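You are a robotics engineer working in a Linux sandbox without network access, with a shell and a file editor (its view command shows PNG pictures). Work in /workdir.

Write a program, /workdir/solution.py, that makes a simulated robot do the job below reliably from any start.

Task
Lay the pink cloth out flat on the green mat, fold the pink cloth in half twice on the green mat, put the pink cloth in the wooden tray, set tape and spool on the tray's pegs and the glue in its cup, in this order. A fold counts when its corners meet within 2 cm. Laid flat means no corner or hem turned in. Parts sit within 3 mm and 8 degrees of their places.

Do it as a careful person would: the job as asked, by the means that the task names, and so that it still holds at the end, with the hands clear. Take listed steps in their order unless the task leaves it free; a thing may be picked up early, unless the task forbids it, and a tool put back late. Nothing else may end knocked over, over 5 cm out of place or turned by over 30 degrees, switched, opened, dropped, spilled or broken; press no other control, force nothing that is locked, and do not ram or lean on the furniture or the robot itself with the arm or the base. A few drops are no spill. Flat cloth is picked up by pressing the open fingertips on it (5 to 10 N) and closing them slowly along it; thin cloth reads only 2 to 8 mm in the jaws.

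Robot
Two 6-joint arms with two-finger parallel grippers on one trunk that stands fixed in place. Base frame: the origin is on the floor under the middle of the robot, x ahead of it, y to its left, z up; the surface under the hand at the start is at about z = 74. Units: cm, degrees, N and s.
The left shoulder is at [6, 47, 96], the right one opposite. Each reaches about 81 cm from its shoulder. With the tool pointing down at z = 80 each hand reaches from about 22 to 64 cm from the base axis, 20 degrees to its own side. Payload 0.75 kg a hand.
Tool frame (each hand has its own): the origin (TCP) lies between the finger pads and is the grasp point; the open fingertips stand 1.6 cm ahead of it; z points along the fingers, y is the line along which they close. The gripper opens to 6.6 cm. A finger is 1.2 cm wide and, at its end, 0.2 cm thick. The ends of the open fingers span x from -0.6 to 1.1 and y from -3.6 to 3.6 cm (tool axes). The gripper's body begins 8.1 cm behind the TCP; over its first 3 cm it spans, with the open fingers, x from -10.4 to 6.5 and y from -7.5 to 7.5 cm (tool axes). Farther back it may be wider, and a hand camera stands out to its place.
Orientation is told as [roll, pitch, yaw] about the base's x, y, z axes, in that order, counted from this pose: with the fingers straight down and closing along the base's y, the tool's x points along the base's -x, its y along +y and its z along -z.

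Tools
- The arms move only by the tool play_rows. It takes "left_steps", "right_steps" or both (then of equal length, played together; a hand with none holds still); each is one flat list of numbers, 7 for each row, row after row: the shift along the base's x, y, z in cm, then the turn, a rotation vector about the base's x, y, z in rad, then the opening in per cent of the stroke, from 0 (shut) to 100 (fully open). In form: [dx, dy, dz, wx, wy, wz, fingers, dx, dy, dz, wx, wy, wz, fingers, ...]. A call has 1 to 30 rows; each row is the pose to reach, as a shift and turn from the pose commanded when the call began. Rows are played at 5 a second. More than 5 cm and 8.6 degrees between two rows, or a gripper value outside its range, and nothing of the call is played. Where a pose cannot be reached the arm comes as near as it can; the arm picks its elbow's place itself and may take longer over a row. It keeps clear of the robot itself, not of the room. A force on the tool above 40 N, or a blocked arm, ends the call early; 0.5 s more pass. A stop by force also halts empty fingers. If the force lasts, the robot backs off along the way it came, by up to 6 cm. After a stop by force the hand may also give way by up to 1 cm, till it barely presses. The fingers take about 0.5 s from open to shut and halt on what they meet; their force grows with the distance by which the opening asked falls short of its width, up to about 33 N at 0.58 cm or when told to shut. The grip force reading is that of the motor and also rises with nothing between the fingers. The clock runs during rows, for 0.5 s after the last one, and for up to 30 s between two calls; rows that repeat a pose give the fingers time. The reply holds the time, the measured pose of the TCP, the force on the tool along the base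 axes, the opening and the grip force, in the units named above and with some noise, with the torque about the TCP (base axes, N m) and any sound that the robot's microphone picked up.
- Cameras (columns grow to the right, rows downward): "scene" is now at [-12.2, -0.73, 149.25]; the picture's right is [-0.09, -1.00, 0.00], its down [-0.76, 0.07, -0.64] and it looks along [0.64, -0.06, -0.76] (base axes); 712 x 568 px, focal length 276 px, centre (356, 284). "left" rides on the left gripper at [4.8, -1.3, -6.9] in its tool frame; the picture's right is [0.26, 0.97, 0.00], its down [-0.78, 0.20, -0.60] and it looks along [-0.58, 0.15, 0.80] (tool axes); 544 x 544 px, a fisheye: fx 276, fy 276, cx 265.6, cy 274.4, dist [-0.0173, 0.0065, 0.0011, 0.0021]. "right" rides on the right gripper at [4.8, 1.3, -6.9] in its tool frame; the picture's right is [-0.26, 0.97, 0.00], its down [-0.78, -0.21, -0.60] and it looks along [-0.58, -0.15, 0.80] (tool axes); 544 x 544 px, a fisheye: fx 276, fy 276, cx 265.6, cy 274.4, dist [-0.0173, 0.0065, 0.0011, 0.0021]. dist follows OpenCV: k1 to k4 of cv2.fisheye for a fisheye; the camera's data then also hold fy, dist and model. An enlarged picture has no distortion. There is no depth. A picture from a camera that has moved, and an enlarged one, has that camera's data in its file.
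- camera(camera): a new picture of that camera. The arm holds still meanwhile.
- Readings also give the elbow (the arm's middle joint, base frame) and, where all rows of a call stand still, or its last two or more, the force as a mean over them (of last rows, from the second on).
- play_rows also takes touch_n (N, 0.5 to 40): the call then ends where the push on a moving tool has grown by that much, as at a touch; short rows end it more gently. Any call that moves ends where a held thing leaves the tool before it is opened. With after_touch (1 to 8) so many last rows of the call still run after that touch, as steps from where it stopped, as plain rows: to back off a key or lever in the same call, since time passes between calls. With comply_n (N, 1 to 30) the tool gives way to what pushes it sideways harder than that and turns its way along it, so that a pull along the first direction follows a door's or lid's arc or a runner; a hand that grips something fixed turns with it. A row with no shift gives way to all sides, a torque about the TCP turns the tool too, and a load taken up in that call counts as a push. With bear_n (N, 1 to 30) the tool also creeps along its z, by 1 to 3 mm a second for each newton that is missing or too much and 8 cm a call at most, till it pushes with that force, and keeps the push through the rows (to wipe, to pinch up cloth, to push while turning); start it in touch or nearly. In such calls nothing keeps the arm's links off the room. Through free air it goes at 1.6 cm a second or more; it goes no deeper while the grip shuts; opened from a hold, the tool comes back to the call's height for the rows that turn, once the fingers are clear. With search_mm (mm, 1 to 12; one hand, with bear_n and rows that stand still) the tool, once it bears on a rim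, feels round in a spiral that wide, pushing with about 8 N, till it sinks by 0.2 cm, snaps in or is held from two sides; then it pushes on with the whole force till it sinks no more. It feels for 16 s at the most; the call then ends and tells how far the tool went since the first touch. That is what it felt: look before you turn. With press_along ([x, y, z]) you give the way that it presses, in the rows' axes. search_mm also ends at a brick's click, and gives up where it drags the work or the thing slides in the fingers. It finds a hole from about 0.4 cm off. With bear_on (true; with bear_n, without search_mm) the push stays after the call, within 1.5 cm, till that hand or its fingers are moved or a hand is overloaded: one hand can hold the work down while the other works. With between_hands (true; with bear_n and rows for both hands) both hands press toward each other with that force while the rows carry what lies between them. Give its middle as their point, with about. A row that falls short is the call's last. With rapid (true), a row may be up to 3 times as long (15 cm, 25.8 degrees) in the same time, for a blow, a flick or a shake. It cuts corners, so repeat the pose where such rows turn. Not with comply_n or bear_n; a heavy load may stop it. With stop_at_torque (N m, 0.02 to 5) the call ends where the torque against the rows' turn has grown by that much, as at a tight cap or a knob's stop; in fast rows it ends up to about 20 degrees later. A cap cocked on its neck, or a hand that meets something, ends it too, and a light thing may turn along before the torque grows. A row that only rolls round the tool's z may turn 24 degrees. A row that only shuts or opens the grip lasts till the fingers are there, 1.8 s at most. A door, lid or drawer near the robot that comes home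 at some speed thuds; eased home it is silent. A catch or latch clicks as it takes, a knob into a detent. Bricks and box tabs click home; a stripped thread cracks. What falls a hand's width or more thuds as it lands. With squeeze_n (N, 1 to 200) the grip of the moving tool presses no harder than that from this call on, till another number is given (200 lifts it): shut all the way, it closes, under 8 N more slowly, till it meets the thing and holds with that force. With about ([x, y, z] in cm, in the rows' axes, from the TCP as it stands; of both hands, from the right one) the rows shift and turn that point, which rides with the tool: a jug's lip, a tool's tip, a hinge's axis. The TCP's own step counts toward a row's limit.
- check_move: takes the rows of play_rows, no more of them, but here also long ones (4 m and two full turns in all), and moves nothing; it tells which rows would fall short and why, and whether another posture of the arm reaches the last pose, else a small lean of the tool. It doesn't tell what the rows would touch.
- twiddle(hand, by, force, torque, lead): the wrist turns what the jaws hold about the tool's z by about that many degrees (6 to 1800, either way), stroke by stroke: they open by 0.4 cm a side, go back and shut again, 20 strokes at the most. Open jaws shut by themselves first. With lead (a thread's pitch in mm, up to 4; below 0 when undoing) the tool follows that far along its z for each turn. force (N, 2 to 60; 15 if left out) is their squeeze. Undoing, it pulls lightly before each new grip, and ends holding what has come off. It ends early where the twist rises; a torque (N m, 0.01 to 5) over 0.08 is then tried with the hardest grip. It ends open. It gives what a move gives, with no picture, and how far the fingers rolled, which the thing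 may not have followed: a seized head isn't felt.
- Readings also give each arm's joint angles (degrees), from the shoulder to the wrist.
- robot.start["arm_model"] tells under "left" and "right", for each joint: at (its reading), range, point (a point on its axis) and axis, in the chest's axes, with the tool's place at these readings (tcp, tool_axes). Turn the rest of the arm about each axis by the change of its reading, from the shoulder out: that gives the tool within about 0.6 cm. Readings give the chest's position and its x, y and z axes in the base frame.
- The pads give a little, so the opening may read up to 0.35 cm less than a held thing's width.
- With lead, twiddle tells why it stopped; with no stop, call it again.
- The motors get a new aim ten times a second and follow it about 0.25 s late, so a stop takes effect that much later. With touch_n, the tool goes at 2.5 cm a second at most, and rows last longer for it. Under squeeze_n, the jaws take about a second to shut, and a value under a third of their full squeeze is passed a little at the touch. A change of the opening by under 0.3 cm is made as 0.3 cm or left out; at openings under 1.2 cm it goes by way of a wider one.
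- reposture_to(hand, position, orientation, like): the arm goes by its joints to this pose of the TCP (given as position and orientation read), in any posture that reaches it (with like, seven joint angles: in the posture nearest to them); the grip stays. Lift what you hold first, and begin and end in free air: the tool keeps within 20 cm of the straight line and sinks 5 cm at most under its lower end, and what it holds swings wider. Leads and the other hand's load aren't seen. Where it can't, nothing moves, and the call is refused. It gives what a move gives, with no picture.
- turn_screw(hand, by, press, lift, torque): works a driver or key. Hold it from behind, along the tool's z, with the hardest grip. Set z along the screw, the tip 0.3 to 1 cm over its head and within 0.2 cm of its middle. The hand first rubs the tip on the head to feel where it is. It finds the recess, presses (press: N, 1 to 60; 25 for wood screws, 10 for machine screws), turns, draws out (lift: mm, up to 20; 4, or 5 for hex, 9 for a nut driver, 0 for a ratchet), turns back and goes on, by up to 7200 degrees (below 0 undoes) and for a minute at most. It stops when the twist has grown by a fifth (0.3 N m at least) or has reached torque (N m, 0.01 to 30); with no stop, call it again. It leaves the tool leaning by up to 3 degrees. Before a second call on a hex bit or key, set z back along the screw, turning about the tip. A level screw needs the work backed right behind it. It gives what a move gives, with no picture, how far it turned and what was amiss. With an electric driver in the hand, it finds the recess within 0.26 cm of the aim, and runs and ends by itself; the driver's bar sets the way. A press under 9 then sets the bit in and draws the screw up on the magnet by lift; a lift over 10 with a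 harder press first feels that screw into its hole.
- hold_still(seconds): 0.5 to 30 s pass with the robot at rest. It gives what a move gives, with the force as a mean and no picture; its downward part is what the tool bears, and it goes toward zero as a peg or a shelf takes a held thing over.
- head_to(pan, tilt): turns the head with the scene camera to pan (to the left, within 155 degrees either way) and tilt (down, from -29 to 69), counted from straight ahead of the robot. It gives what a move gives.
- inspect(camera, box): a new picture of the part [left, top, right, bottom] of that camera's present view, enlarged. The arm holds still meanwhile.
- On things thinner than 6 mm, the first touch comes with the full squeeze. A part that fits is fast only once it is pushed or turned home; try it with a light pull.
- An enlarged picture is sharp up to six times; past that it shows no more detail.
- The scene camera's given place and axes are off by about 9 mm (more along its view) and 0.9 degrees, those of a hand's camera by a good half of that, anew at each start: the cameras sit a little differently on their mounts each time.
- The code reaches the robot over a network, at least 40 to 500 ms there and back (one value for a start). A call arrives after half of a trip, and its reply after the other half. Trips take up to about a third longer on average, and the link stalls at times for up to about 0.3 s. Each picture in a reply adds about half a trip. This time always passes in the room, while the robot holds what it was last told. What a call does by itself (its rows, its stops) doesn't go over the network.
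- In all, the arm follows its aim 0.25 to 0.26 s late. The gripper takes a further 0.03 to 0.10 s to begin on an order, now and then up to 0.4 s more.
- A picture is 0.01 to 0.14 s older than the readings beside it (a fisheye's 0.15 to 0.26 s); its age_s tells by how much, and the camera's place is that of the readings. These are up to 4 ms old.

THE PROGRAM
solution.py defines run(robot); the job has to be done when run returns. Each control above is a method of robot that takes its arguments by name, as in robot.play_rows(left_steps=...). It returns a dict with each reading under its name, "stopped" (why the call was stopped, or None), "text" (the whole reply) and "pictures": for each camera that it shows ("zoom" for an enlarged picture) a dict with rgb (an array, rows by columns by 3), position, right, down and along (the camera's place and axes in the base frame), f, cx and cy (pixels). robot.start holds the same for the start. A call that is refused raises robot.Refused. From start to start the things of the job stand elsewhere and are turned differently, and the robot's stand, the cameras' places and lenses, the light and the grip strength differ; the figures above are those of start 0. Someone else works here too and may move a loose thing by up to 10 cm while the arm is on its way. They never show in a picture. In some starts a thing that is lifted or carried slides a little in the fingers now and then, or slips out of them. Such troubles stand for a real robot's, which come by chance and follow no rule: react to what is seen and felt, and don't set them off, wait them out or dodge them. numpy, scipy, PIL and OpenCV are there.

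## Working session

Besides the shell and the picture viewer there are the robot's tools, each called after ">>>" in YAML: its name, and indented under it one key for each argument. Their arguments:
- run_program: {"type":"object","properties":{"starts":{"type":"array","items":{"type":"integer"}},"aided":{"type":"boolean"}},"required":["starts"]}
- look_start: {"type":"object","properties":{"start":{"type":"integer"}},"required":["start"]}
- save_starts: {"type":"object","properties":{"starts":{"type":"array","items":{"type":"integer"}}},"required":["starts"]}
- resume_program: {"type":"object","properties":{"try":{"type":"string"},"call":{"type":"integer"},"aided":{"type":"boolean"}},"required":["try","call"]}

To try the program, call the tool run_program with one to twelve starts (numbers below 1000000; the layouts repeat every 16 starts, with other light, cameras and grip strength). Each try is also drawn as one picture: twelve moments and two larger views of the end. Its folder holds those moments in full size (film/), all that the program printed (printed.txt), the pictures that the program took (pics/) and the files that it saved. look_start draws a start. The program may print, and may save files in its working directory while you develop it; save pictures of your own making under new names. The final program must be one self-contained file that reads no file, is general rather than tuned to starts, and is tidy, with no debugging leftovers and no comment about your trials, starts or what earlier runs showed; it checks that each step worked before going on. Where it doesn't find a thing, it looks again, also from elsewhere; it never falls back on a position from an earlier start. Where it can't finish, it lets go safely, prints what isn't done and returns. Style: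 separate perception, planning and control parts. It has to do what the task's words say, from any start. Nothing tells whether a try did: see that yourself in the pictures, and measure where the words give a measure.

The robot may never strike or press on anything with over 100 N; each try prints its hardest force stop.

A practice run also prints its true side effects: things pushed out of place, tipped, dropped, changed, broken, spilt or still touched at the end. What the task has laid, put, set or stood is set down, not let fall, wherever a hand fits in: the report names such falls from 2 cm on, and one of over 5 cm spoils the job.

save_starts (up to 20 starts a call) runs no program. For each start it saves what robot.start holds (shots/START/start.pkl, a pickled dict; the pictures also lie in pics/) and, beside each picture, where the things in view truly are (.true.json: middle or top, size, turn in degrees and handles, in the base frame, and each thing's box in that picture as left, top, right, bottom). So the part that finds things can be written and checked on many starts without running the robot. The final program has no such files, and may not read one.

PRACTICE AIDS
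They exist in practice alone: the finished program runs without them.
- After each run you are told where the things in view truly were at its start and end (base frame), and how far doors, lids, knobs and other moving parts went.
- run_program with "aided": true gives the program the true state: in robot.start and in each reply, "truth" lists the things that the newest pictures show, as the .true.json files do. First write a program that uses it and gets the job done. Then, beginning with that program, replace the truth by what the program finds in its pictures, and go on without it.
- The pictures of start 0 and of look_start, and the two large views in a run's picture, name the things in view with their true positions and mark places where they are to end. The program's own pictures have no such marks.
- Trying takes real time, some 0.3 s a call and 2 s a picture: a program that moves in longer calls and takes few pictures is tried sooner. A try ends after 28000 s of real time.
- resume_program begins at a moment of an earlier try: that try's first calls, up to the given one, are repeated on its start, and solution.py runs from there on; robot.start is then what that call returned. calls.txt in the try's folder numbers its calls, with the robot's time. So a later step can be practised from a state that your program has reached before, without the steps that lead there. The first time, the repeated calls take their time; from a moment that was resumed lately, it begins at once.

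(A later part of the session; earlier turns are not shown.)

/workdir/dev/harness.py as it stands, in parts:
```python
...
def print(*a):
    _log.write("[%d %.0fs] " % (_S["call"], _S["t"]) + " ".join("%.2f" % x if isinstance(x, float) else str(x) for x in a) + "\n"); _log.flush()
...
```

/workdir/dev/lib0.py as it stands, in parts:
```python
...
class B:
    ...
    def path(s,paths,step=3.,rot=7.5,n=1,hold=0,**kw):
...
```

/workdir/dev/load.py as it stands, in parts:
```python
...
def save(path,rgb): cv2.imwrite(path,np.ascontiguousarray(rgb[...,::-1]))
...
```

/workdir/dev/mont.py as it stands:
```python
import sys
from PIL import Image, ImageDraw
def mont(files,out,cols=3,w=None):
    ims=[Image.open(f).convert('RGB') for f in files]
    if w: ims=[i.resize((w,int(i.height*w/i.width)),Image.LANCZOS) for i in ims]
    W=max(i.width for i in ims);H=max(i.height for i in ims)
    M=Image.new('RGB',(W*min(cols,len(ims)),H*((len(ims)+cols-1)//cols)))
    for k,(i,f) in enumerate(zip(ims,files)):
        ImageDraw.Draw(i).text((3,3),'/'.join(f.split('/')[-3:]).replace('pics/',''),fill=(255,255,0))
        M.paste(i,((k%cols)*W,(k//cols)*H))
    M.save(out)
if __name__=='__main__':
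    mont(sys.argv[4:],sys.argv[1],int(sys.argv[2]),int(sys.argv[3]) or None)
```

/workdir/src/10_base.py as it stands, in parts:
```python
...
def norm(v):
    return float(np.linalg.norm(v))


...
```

View /tmp/m.png

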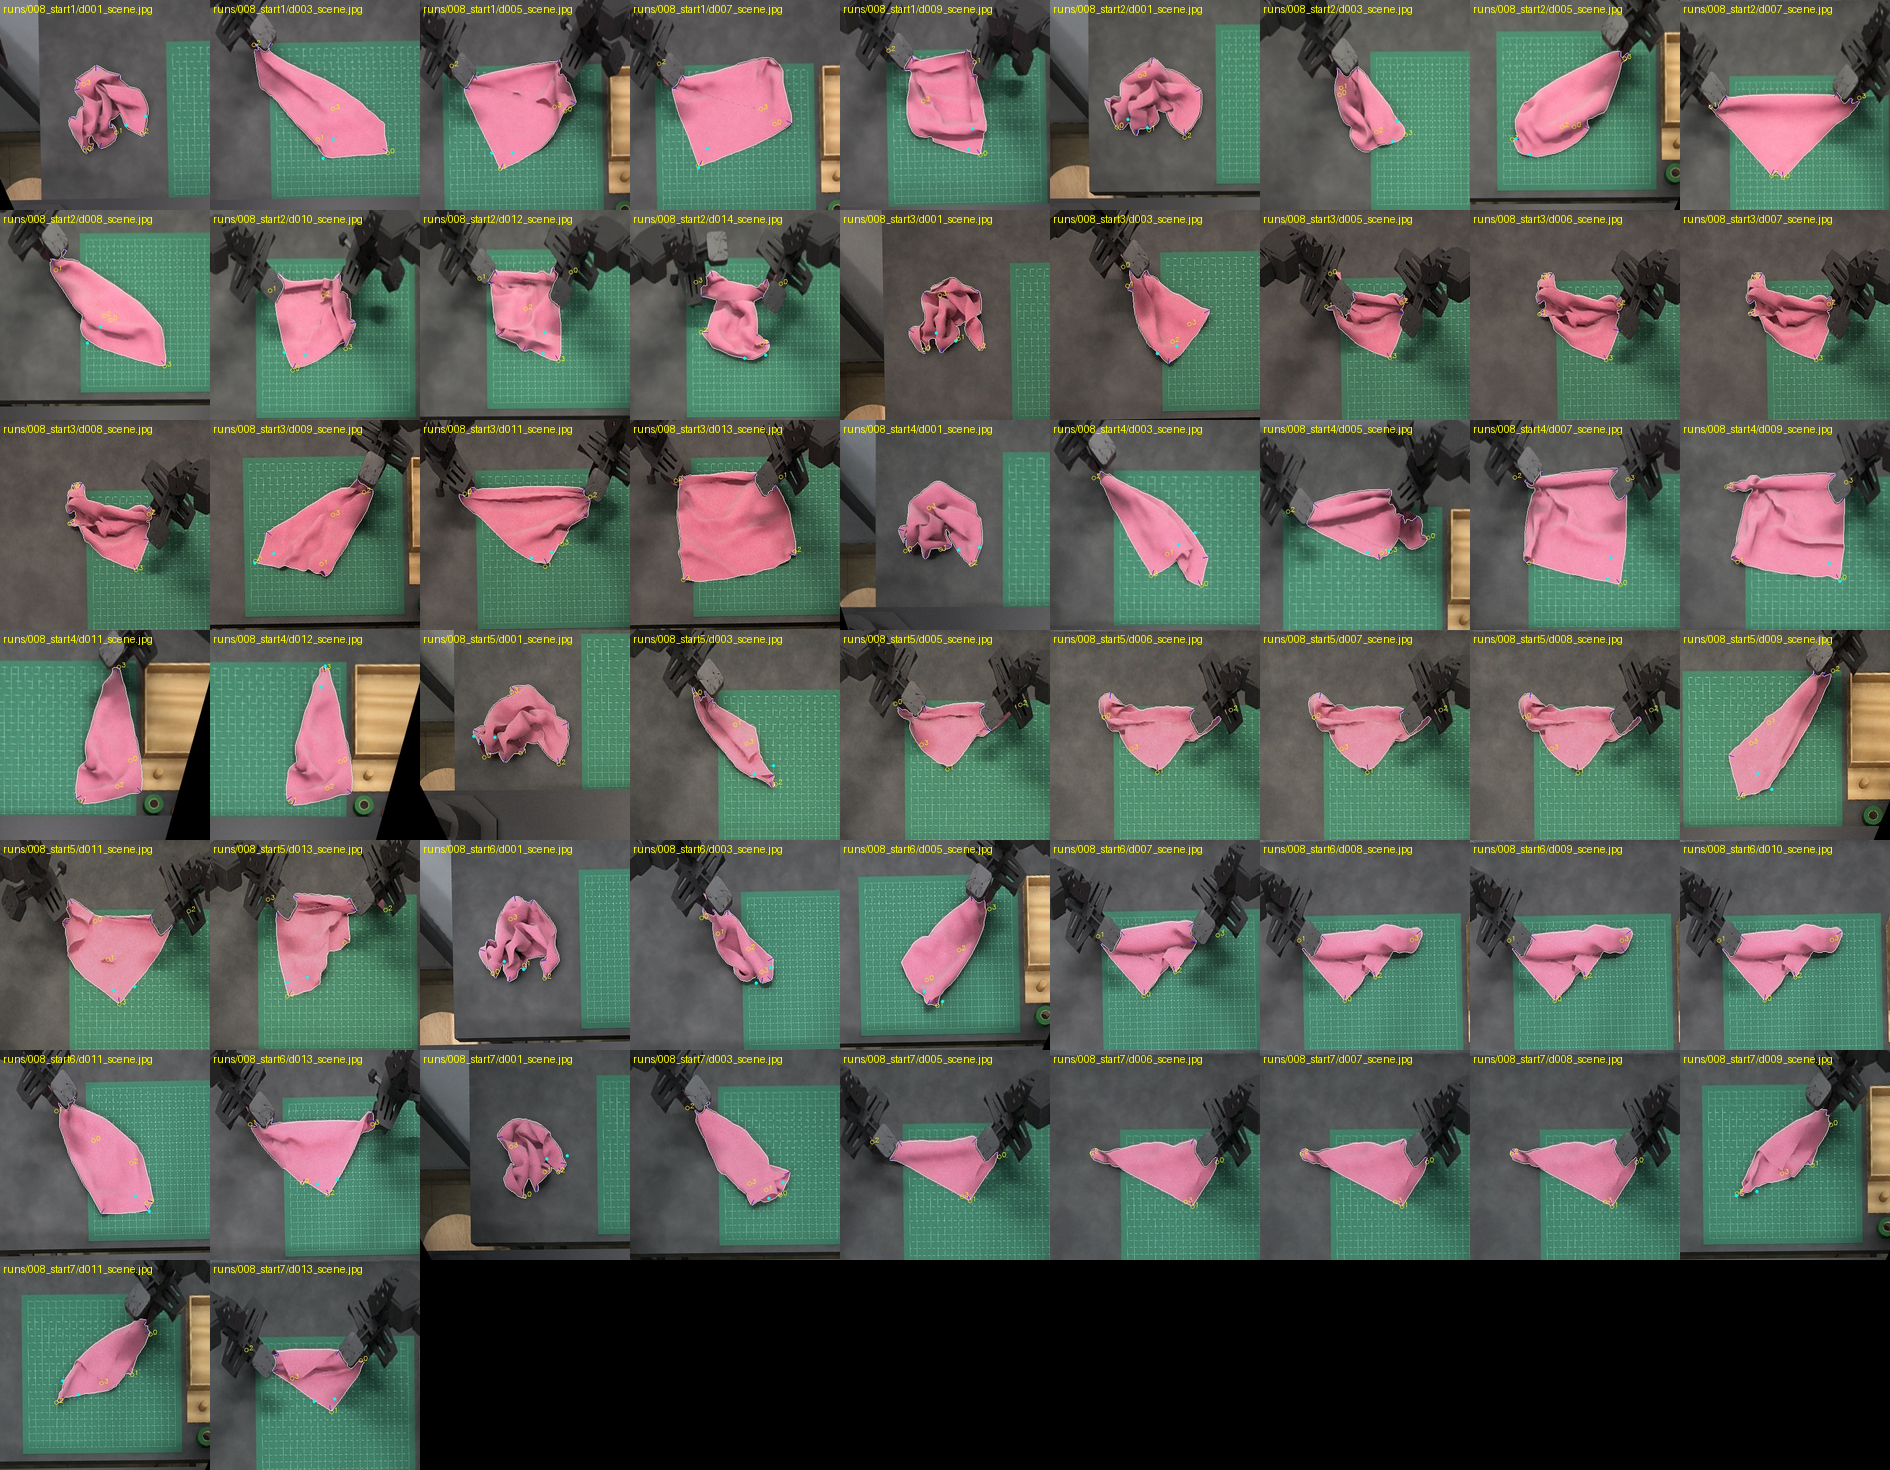

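```bash
cd /workdir; ls runs/008_start0/film; python3 - <<'E'
from PIL import Image
import glob,numpy as np,cv2
out=[]
for s in range(8):
    for f in sorted(glob.glob(f'/workdir/runs/008_start{s}/film/*')):
        im=np.array(Image.open(f).convert('RGB'))
        if im.shape[1]!=712: continue
        h,sa,v=cv2.split(cv2.cvtColor(im,cv2.COLOR_RGB2HSV)); m=((h>156)|(h<3))&(sa>60)&(v>80); m[:,450:]=0
        ys,xs=np.nonzero(m)
        if len(ys)>2300 and ys.min()<235:
            c=Image.fromarray(im).crop((200,140,440,340)).resize((480,400),Image.LANCZOS); n=f'/tmp/h{s}_{f.split("/")[-1]}'; c.save(n); out.append(n)
print(len(out))
import sys; sys.path.insert(0,'/workdir/dev'); from mont import mont; mont(out[:12],'/tmp/m.png',4)
E
```

```text
00_0s.png
01_17s.png
02_33s.png
03_56s.png
04_81s.png
05_105s.png
06_124s.png
07_149s.png
08_191s.png
09_226s.png
10_267s.png
11_304s.png
0Traceback (most recent call last):
  File "<stdin>", line 13, in <module>
  File "/workdir/dev/mont.py", line 6, in mont
    W=max(i.width for i in ims);H=max(i.height for i in ims)
ValueError: max() iterable argument is empty
```

View /tmp/m.png

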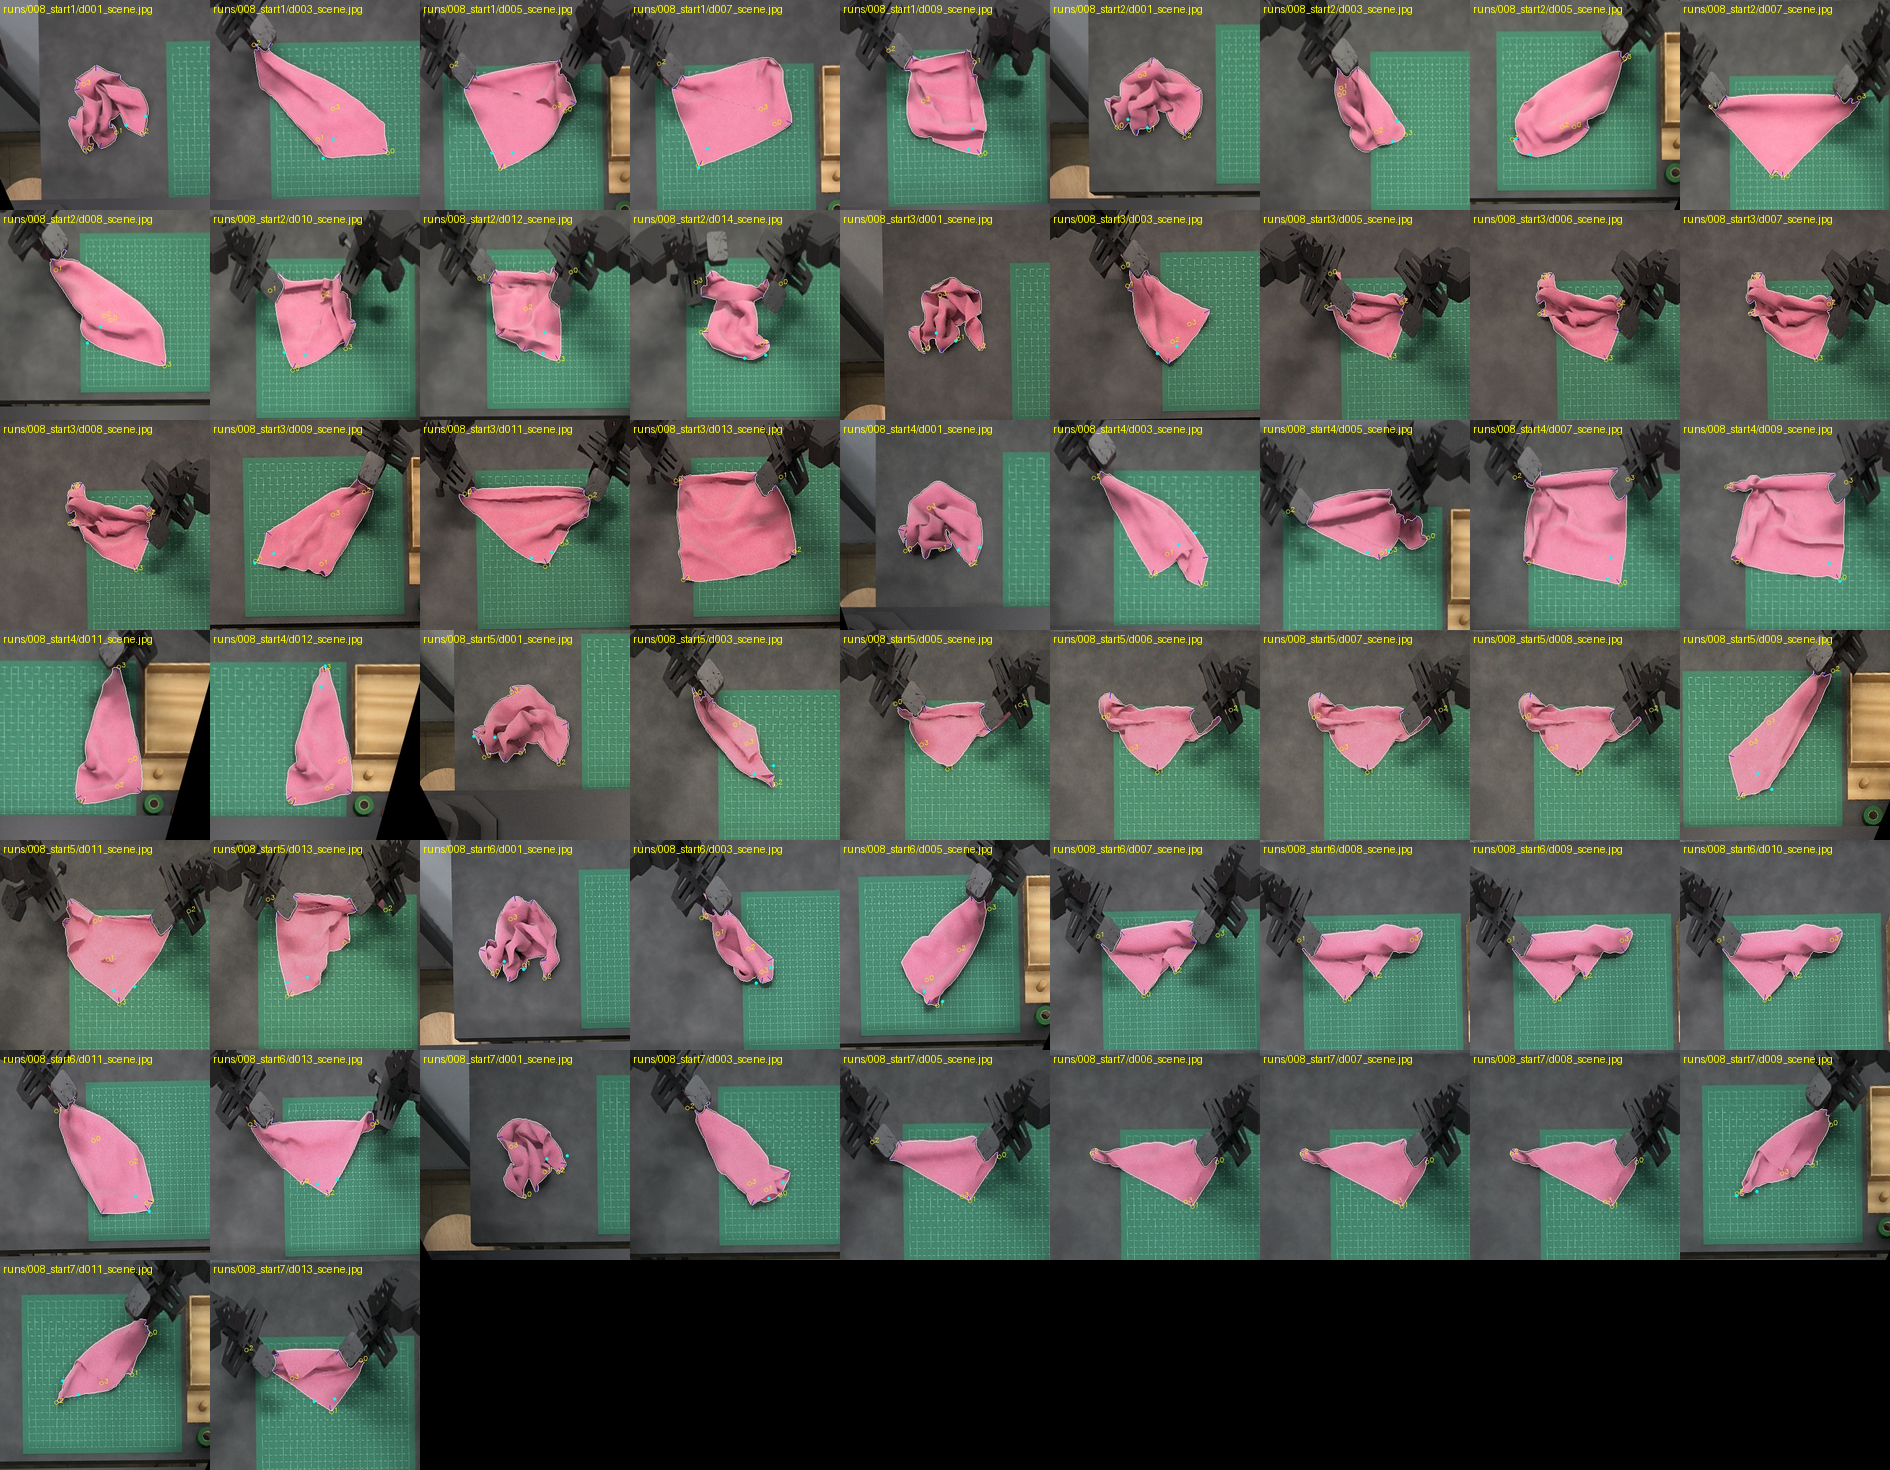

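```bash
cd /workdir; rm /tmp/m.png; python3 - <<'E'
from PIL import Image
import glob,numpy as np,cv2
out=[]
for s in range(8):
    for f in sorted(glob.glob(f'/workdir/runs/008_start{s}/film/*')):
        I=Image.open(f).convert('RGB'); W,H=I.size; im=np.array(I)
        h,sa,v=cv2.split(cv2.cvtColor(im,cv2.COLOR_RGB2HSV)); m=((h>156)|(h<3))&(sa>70)&(v>90); m[:,int(.65*W):]=0
        ys,xs=np.nonzero(m)
        if len(ys)>0.007*W*H and np.percentile(ys,3)<0.43*H:
            c=I.crop((int(.25*W),int(.24*H),int(.62*W),int(.62*H))).resize((450,370),Image.LANCZOS); n=f'/tmp/h{s}_{f.split("/")[-1]}'; c.save(n); out.append(n)
print(I.size,len(out))
import sys; sys.path.insert(0,'/workdir/dev'); from mont import mont; mont(out[:12],'/tmp/m.png',4)
E
```

```text
(640, 400) 33
```

View /tmp/m.png

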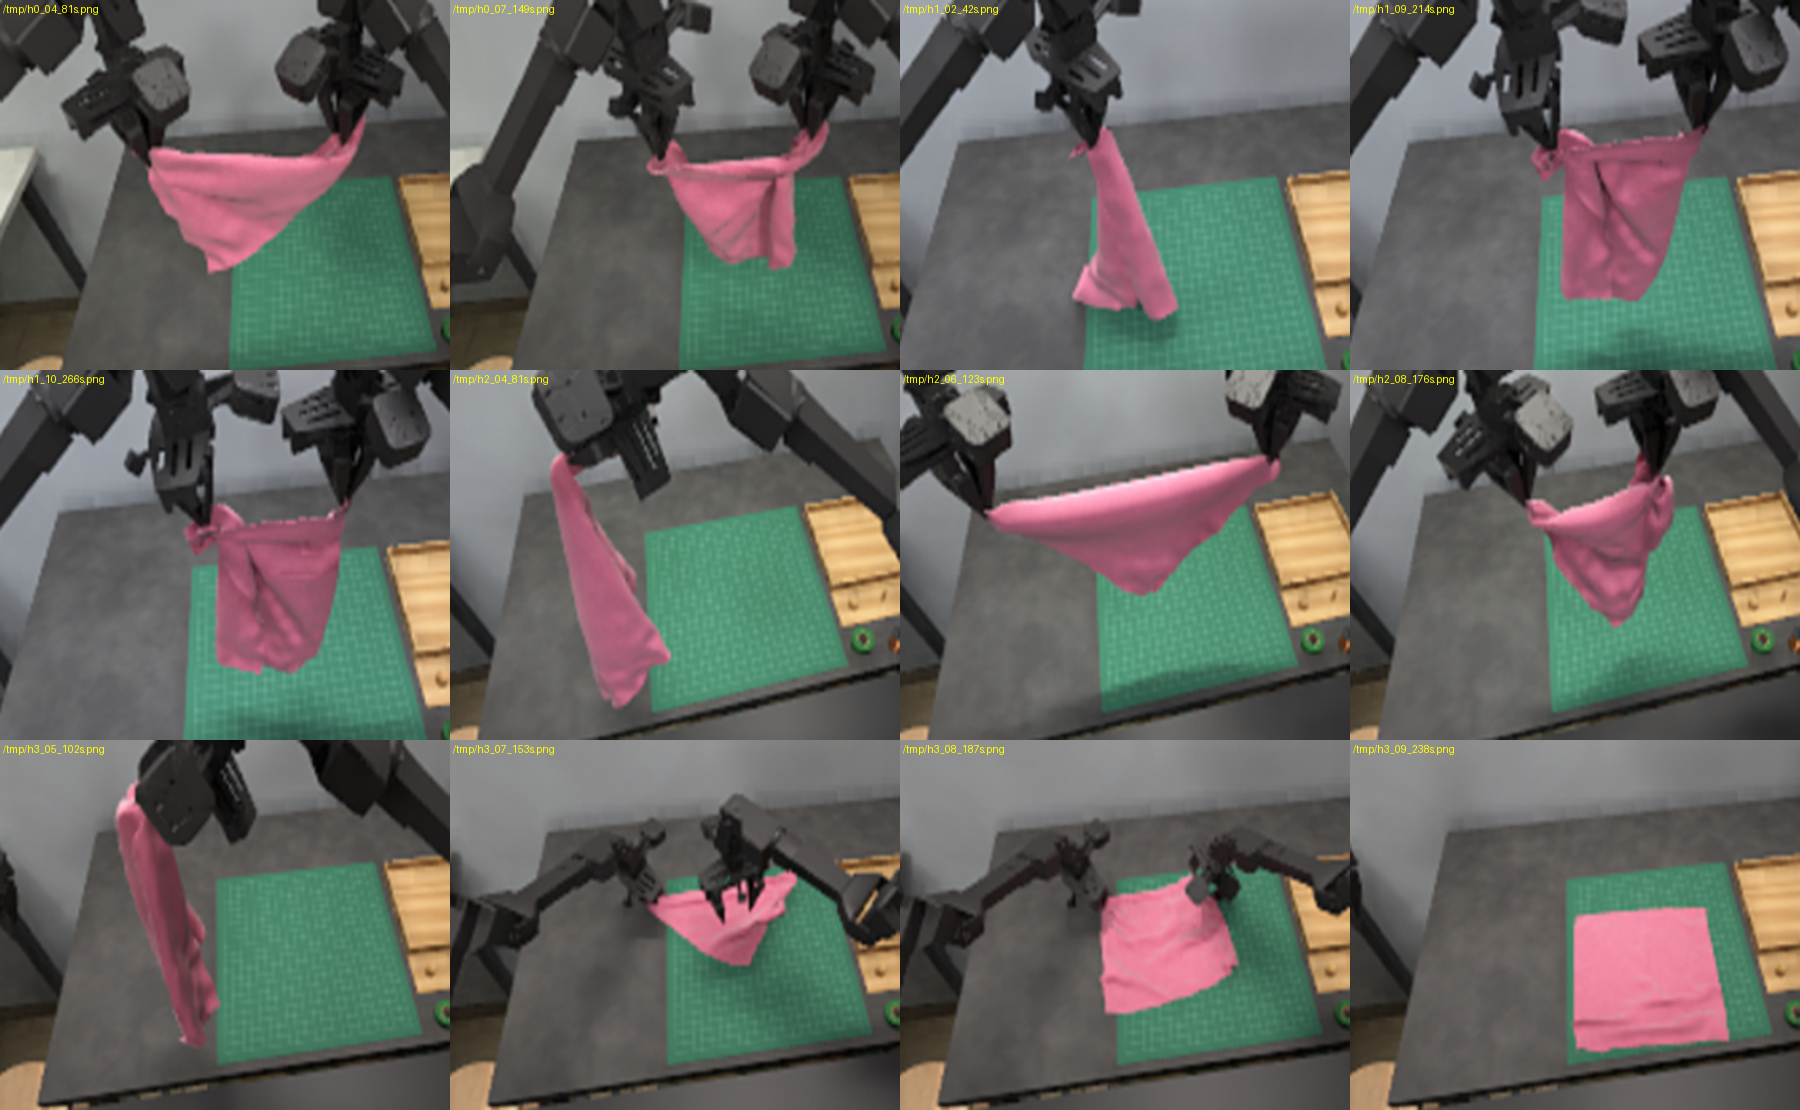

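```bash
cd /workdir; grep -A60 "LAY_FLAT" runs/008_start3/log.txt | head -32 | cut -c1-200; grep -B8 -m1 "LAY_FLAT" runs/008_start3/log.txt | cut -c1-200; python3 dev/mont.py /tmp/m.png 4 400 $(ls runs/008_start3/d*.jpg | tail -n +14)
```

```text
[83 213s] LAY_FLAT () right
[85 220s]    pull ['left'] span 27.5 [[11.0, -11.6, 6.3], [5.2, 4.3, 1.4]] [0.16, 0.22]
[92 238s]   look d017_scene.jpg cover 0.90 [[59.7, 10.5, 74.9], [58.2, -24.5, 74.3], [25.8, -22.7, 74.5], [28.0, 10.7, 75.7]] 0.89
[92 238s]   flat? False cover 0.895 sides [31.  33.3 32.  34.4] diag [47.2 45.2] dents [0.  0.6 0.2 0. ] margin -0.3 hems [np.float64(2.7), np.float64(5.5), np.float64(5.7), np.float64(7.6)]
[98 260s]   pinch left [55.3  7.4] head -180 tilt -26 swing -45 err [ 0.8 -0.4  0.1] roll 0.3 w 0.22 F [3.3, -2.7, 9.2]
[98 260s]   pinch right [ 54.5 -20.1] head 130 tilt 0 swing 0 err [ 0.6  1.  -0. ] roll -2.2 w 0.00 F [-4.7, -2.5, 8.6]
[99 262s]   take [('left', array([58.6, 11.2]), 100), ('right', array([ 57.1, -23.1]), 93)] -> False [0.22, 0.0]
[102 270s]   look d020_scene.jpg cover 0.91 [[60.9, 8.6, 75.1], [61.4, -21.8, 74.3], [26.6, -22.2, 74.4], [27.6, 11.0, 75.3]] 0.90
[102 270s]   flat? False cover 0.906 sides [33.3 33.  33.9 29.7] diag [46.  45.8] dents [0.  0.2 0.  0.9] margin 0.8 hems [np.float64(3.0), np.float64(4.1), np.float64(7.7), np.float64(10.4)]
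[107 287s]   pinch left [29.3  8.9] head -43 tilt 0 swing 0 err [-0.2 -0.5 -0. ] roll -0.2 w 0.36 F [-1.9, -0.1, 7.6]
[107 287s]   pinch right [ 29.1 -18.8] head 40 tilt 0 swing 0 err [-0.2  0.3  0.1] roll -0.2 w 0.24 F [-1.5, 2.9, 8.6]
[108 288s]   take [('left', array([27. , 11.3]), 104), ('right', array([ 26.1, -21.5]), 88)] -> True [0.32, 0.24]
[108 288s] LAY_FROM_BOTH () right
[108 288s] LAY_FLAT () right
[110 296s]    pull ['left'] span 27.4 [[9.8, -11.4, 5.7], [5.5, 4.6, -0.1]] [0.24, 0.24]
[117 314s]   look d023_scene.jpg cover 0.91 [[59.6, 12.6, 74.4], [60.9, -22.5, 74.3], [27.4, -23.4, 75.0], [26.4, 9.7, 75.8]] 0.91
[117 314s]   flat? False cover 0.910 sides [31.8 32.9 32.6 34.6] diag [47.4 45.9] dents [0.5 0.7 0.4 0. ] margin 0.4 hems [np.float64(3.2), np.float64(4.1), np.float64(4.5), np.float64(5.5)]
[122 333s]   pinch left [55.1  9.6] head -84 tilt 24 swing 45 err [-0.  -0.7  0.1] roll 0.6 w 0.22 F [-8.0, 3.5, 8.0]
[122 333s]   pinch right [ 57.2 -18.5] head 135 tilt -4 swing 0 err [ 0.  -0.2  0. ] roll -0.6 w 0.22 F [-5.8, -3.2, 7.6]
[123 334s]   take [('left', array([57.9, 13.4]), 100), ('right', array([ 59.7, -21.2]), 97)] -> True [0.2, 0.22]
[123 334s] Traceback (most recent call last):
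  File "solution.py", line 1209, in run
    try: _run(_Robot(robot))
         ~~~~^^^^^^^^^^^^^^^
  File "solution.py", line 1120, in run
    rig=Rig(robot); rig.calibrate(); Spreader(rig).run()
                                     ~~~~~~~~~~~~~~~~~^^
  File "solution.py", line 1003, in run
    self.lay_from_both()
    ~~~~~~~~~~~~~~~~~~^^
  File "solution.py", line 1156, in g
    if before: before(*a, **k)
[69 177s]    pull ['left'] span 27.4 [[8.0, -10.3, 6.5], [-1.5, 0.8, -3.9]] [0.24, 0.22]
[72 184s]   look d013_scene.jpg cover 0.71 [[64.6, 17.4, 75.5], [65.7, -12.5, 78.2], [44.4, -16.5, 74.4], [36.3, 15.4, 75.4]] 0.69
[75 192s]   look d014_scene.jpg cover 0.76 [[64.5, 17.1, 77.7], [67.2, -11.9, 75.1], [44.3, -16.5, 74.4], [36.3, 15.4, 75.4]] 0.75
[75 192s]   flat? False cover 0.764 sides [31.4 32.7 25.9 29.1] diag [42.5 41.5] dents [1.  0.3 1.3 2. ] margin -5.8 hems [np.float64(8.9), np.float64(10.0), np.float64(13.7)]
[82 211s]   pinch left [37.6 13.5] head -39 tilt 0 swing 0 err [ 0.2 -0.7  0.1] roll -0.5 w 0.36 F [-2.8, 2.2, 8.5]
[82 211s]   pinch right [ 43.4 -14.1] head 68 tilt 0 swing 0 err [0.1 0.6 0.1] roll -0.2 w 0.24 F [-3.1, -2.0, 9.3]
[83 213s]   take [('left', array([35.4, 15.9]), 107), ('right', array([ 42.6, -16. ]), 128)] -> True [0.32, 0.22]
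[83 213s] LAY_FROM_BOTH () right
[83 213s] LAY_FLAT () right
```

View /tmp/m.png

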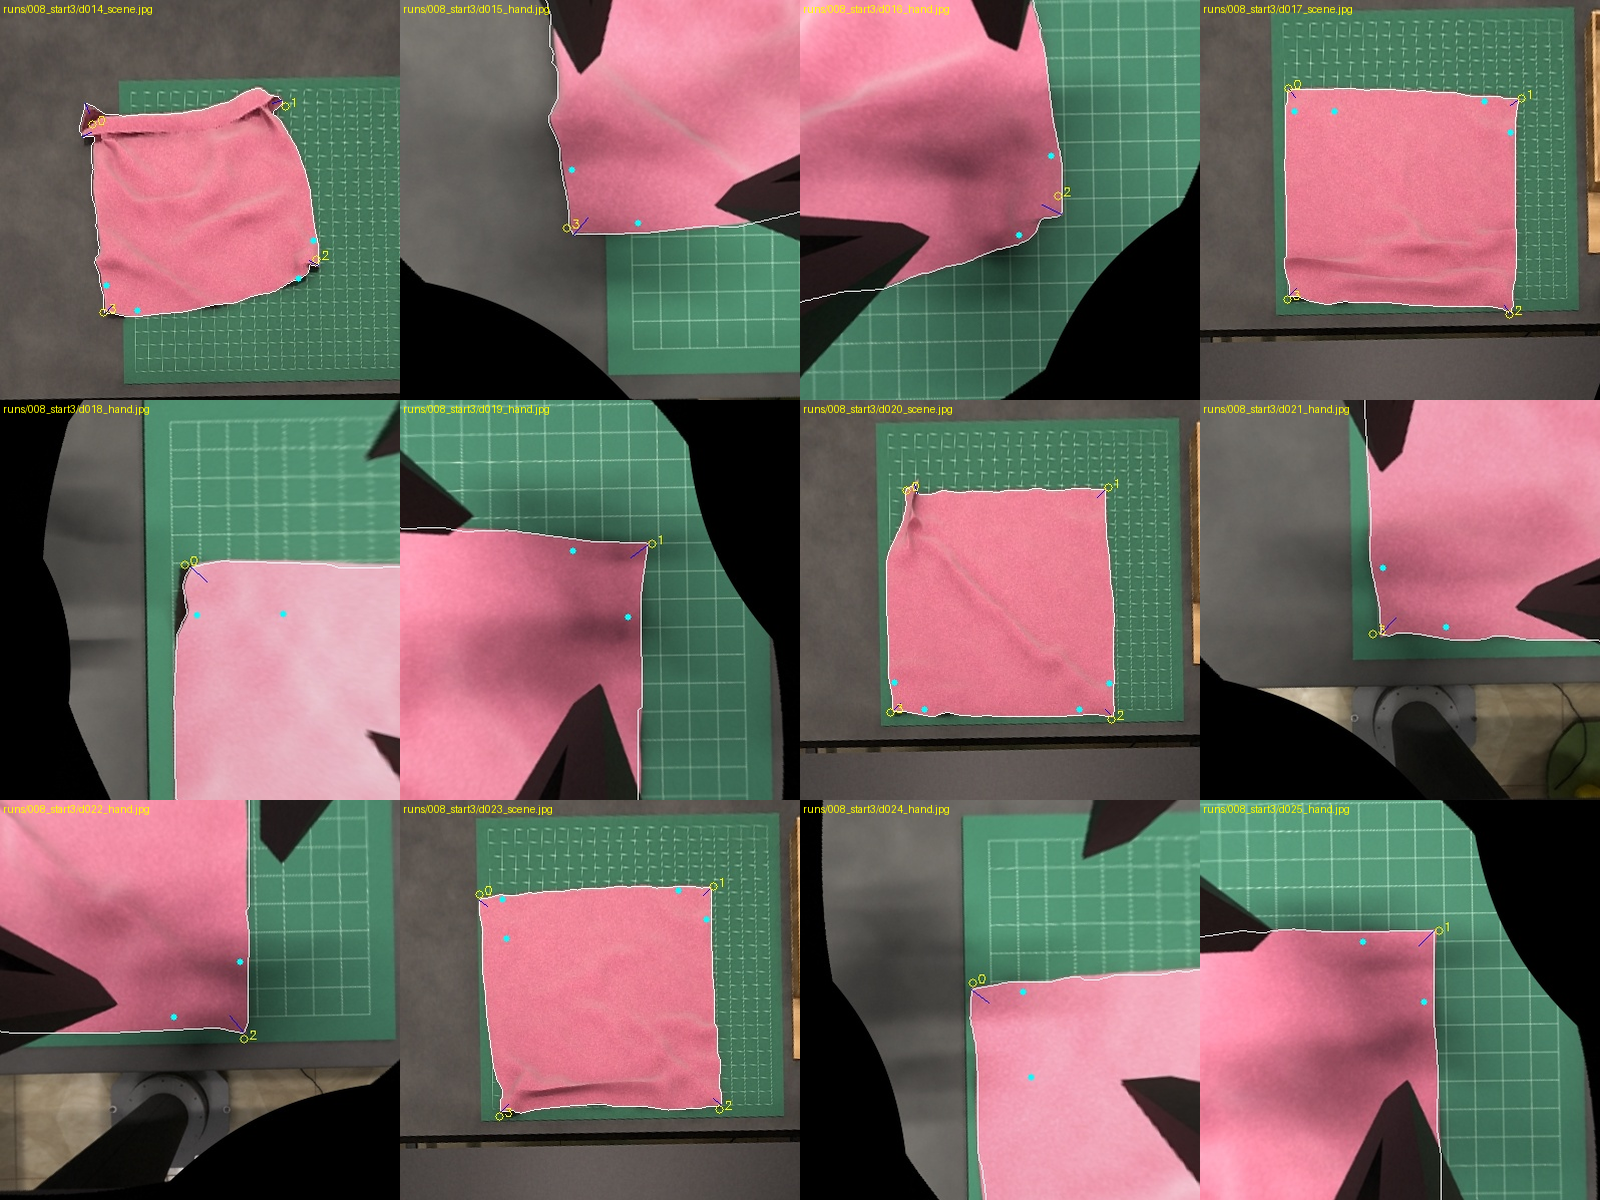

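```bash
cd /workdir; awk '/^\[(6[5-9]|7[0-9]|8[0-9]|9[0-9]|10[0-4]) /' runs/008_start4/log.txt | cut -c1-200 | head -30; grep -h "pinch " runs/008_*/log.txt | sed -E 's/.*pinch (.)[a-z]* \[ *([-0-9.]+) +([-0-9.]+) *\] head ([-0-9]+) tilt ([-0-9]+) swing ([-0-9]+) err \[ *([-0-9.]+) +([-0-9.]+) +([-0-9.]+) *\] roll ([-0-9.]+) w ([0-9.]+).*/\1 \2 \3 \4 \5 \6 \7 \8 \9/' > /tmp/p.txt; python3 - <<'E'
import re,glob,numpy as np
R=[]
for f in glob.glob('/workdir/runs/008_*/log.txt'):
    for l in open(f):
        m=re.search(r'pinch (\w+) \[(.*?)\] head (\S+) tilt (\S+) swing (\S+) err \[(.*?)\] roll (\S+) w (\S+)',l)
        if m:
            s=1 if m[1]=='left' else -1; p=np.array(m[2].split(),float); e=np.array(m[6].split(),float); r=p-[6,47*s]; d=np.linalg.norm(r); r/=d
            R.append([d,e[:2]@r,(e[1]*r[0]-e[0]*r[1])*s,e[2],float(m[8]),float(m[4]),float(m[5])])
R=np.array(R); np.set_printoptions(precision=2,suppress=True)
for lo,hi in((0,45),(45,53),(53,58),(58,64),(64,80)):
    k=(R[:,0]>=lo)&(R[:,0]<hi); print(lo,hi,k.sum(),R[k,1:4].mean(0),R[k,1:4].std(0),'fail',(R[k,4]<.06).sum())
print(R[R[:,4]<.06])
E
```

```text
[65 158s]   take [('left', array([36.4, -8.9]), 87)] -> True [0.22, 0.14]
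[65 158s] LAY_FROM_BOTH () left
[67 168s]    pull ['left'] span 24.4 [[8.0, -11.5, 7.3], [-0.4, 0.2, -4.1]] [0.22, 0.14]
[68 171s]    pull ['right'] span 26.6 [[6.0, -11.0, 6.6], [7.6, 11.3, 9.0]] [0.22, 0.14]
[69 174s]    pull ['left'] span 28.0 [[8.1, -12.3, 7.2], [6.5, 9.9, 7.2]] [0.4, 0.14]
[72 186s]    STOP stopped in row 15 (left hand): the held thing left the tool; the commanded pose is now the measured one
[72 186s] spreading: stopped in row 15 (left hand): the held thing left the tool; the commanded pose is now the measured one
[72 186s] LAY_FROM_BOTH () left
[75 202s]    pull ['left'] span 29.3 [[7.4, -8.9, 6.9], [0.5, 0.4, -3.1]] [0.07, 0.14]
[76 205s]    pull ['right'] span 31.5 [[5.6, -7.8, 5.6], [7.3, 8.8, 6.5]] [0.07, 0.14]
[77 209s]    pull ['left'] span 33.9 [[6.8, -8.0, 7.0], [6.2, 7.6, 5.6]] [0.07, 0.14]
[78 212s]    pull ['right'] span 36.3 [[6.1, -7.5, 5.5], [7.1, 7.2, 6.1]] [0.07, 0.14]
[79 215s]    pull ['left'] span 38.7 [[6.2, -7.5, 5.8], [5.9, 6.0, 4.8]] [0.07, 0.14]
[80 219s]    pull ['right'] span 41.0 [[5.2, -5.8, 5.0], [5.9, 6.3, 6.2]] [0.07, 0.14]
[84 232s]   look d011_scene.jpg cover 0.38 [[38.1, -26.0, 74.3], [26.5, -11.8, 75.5], [30.5, -22.3, 75.0], [64.7, -22.7, 76.3]] 0.38
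[86 238s] LAY_FROM_ONE ('left',) left
[91 263s]   look d012_scene.jpg cover 0.38 [[38.1, -26.0, 74.3], [26.5, -11.8, 75.5], [30.5, -22.3, 75.0], [64.7, -21.3, 75.4]] 0.38
[96 281s]   pinch right [ 61.6 -21. ] head -101 tilt -24 swing 70 err [-0.3  0.6  0.1] roll -0.7 w 0.29 F [1.7, 0.5, 8.9]
[97 282s]   take [('right', array([ 64.4, -21.2]), 66)] -> True [0.07, 0.25]
[97 282s] LAY_FROM_BOTH () left
[102 303s]    pull ['left'] span 44.3 [[8.0, -5.6, 3.4], [8.3, 6.2, 3.4]] [0.07, 0.25]
[103 306s]    pull ['right'] span 48.1 [[6.7, -4.8, 2.6], [9.4, 5.4, 3.1]] [0.07, 0.25]
[104 309s]    pull ['left'] span 51.9 [[8.2, -5.8, 3.0], [8.0, 4.7, 2.6]] [0.07, 0.25]
[104 309s] spreading: the cloth slipped from a hand
[104 309s] Traceback (most recent call last):
[104 309s] real time 915
0 45 8 [0.05 0.02 0.05] [0.14 0.33 0.13] fail 0
45 53 7 [ 0.46 -0.25  0.14] [0.16 0.29 0.14] fail 0
53 58 10 [0.25 0.01 0.05] [0.37 0.4  0.17] fail 1
58 64 25 [ 0.38 -0.1   0.15] [0.28 0.39 0.06] fail 2
64 80 9 [ 0.56 -0.29  0.13] [0.28 0.31 0.24] fail 0
[[ 58.06  -0.03   0.5    0.1    0.     6.     0.  ]
 [ 55.46   1.01  -0.58  -0.     0.     0.     0.  ]
 [ 61.63   0.56  -0.23   0.2    0.   -14.    45.  ]]
```

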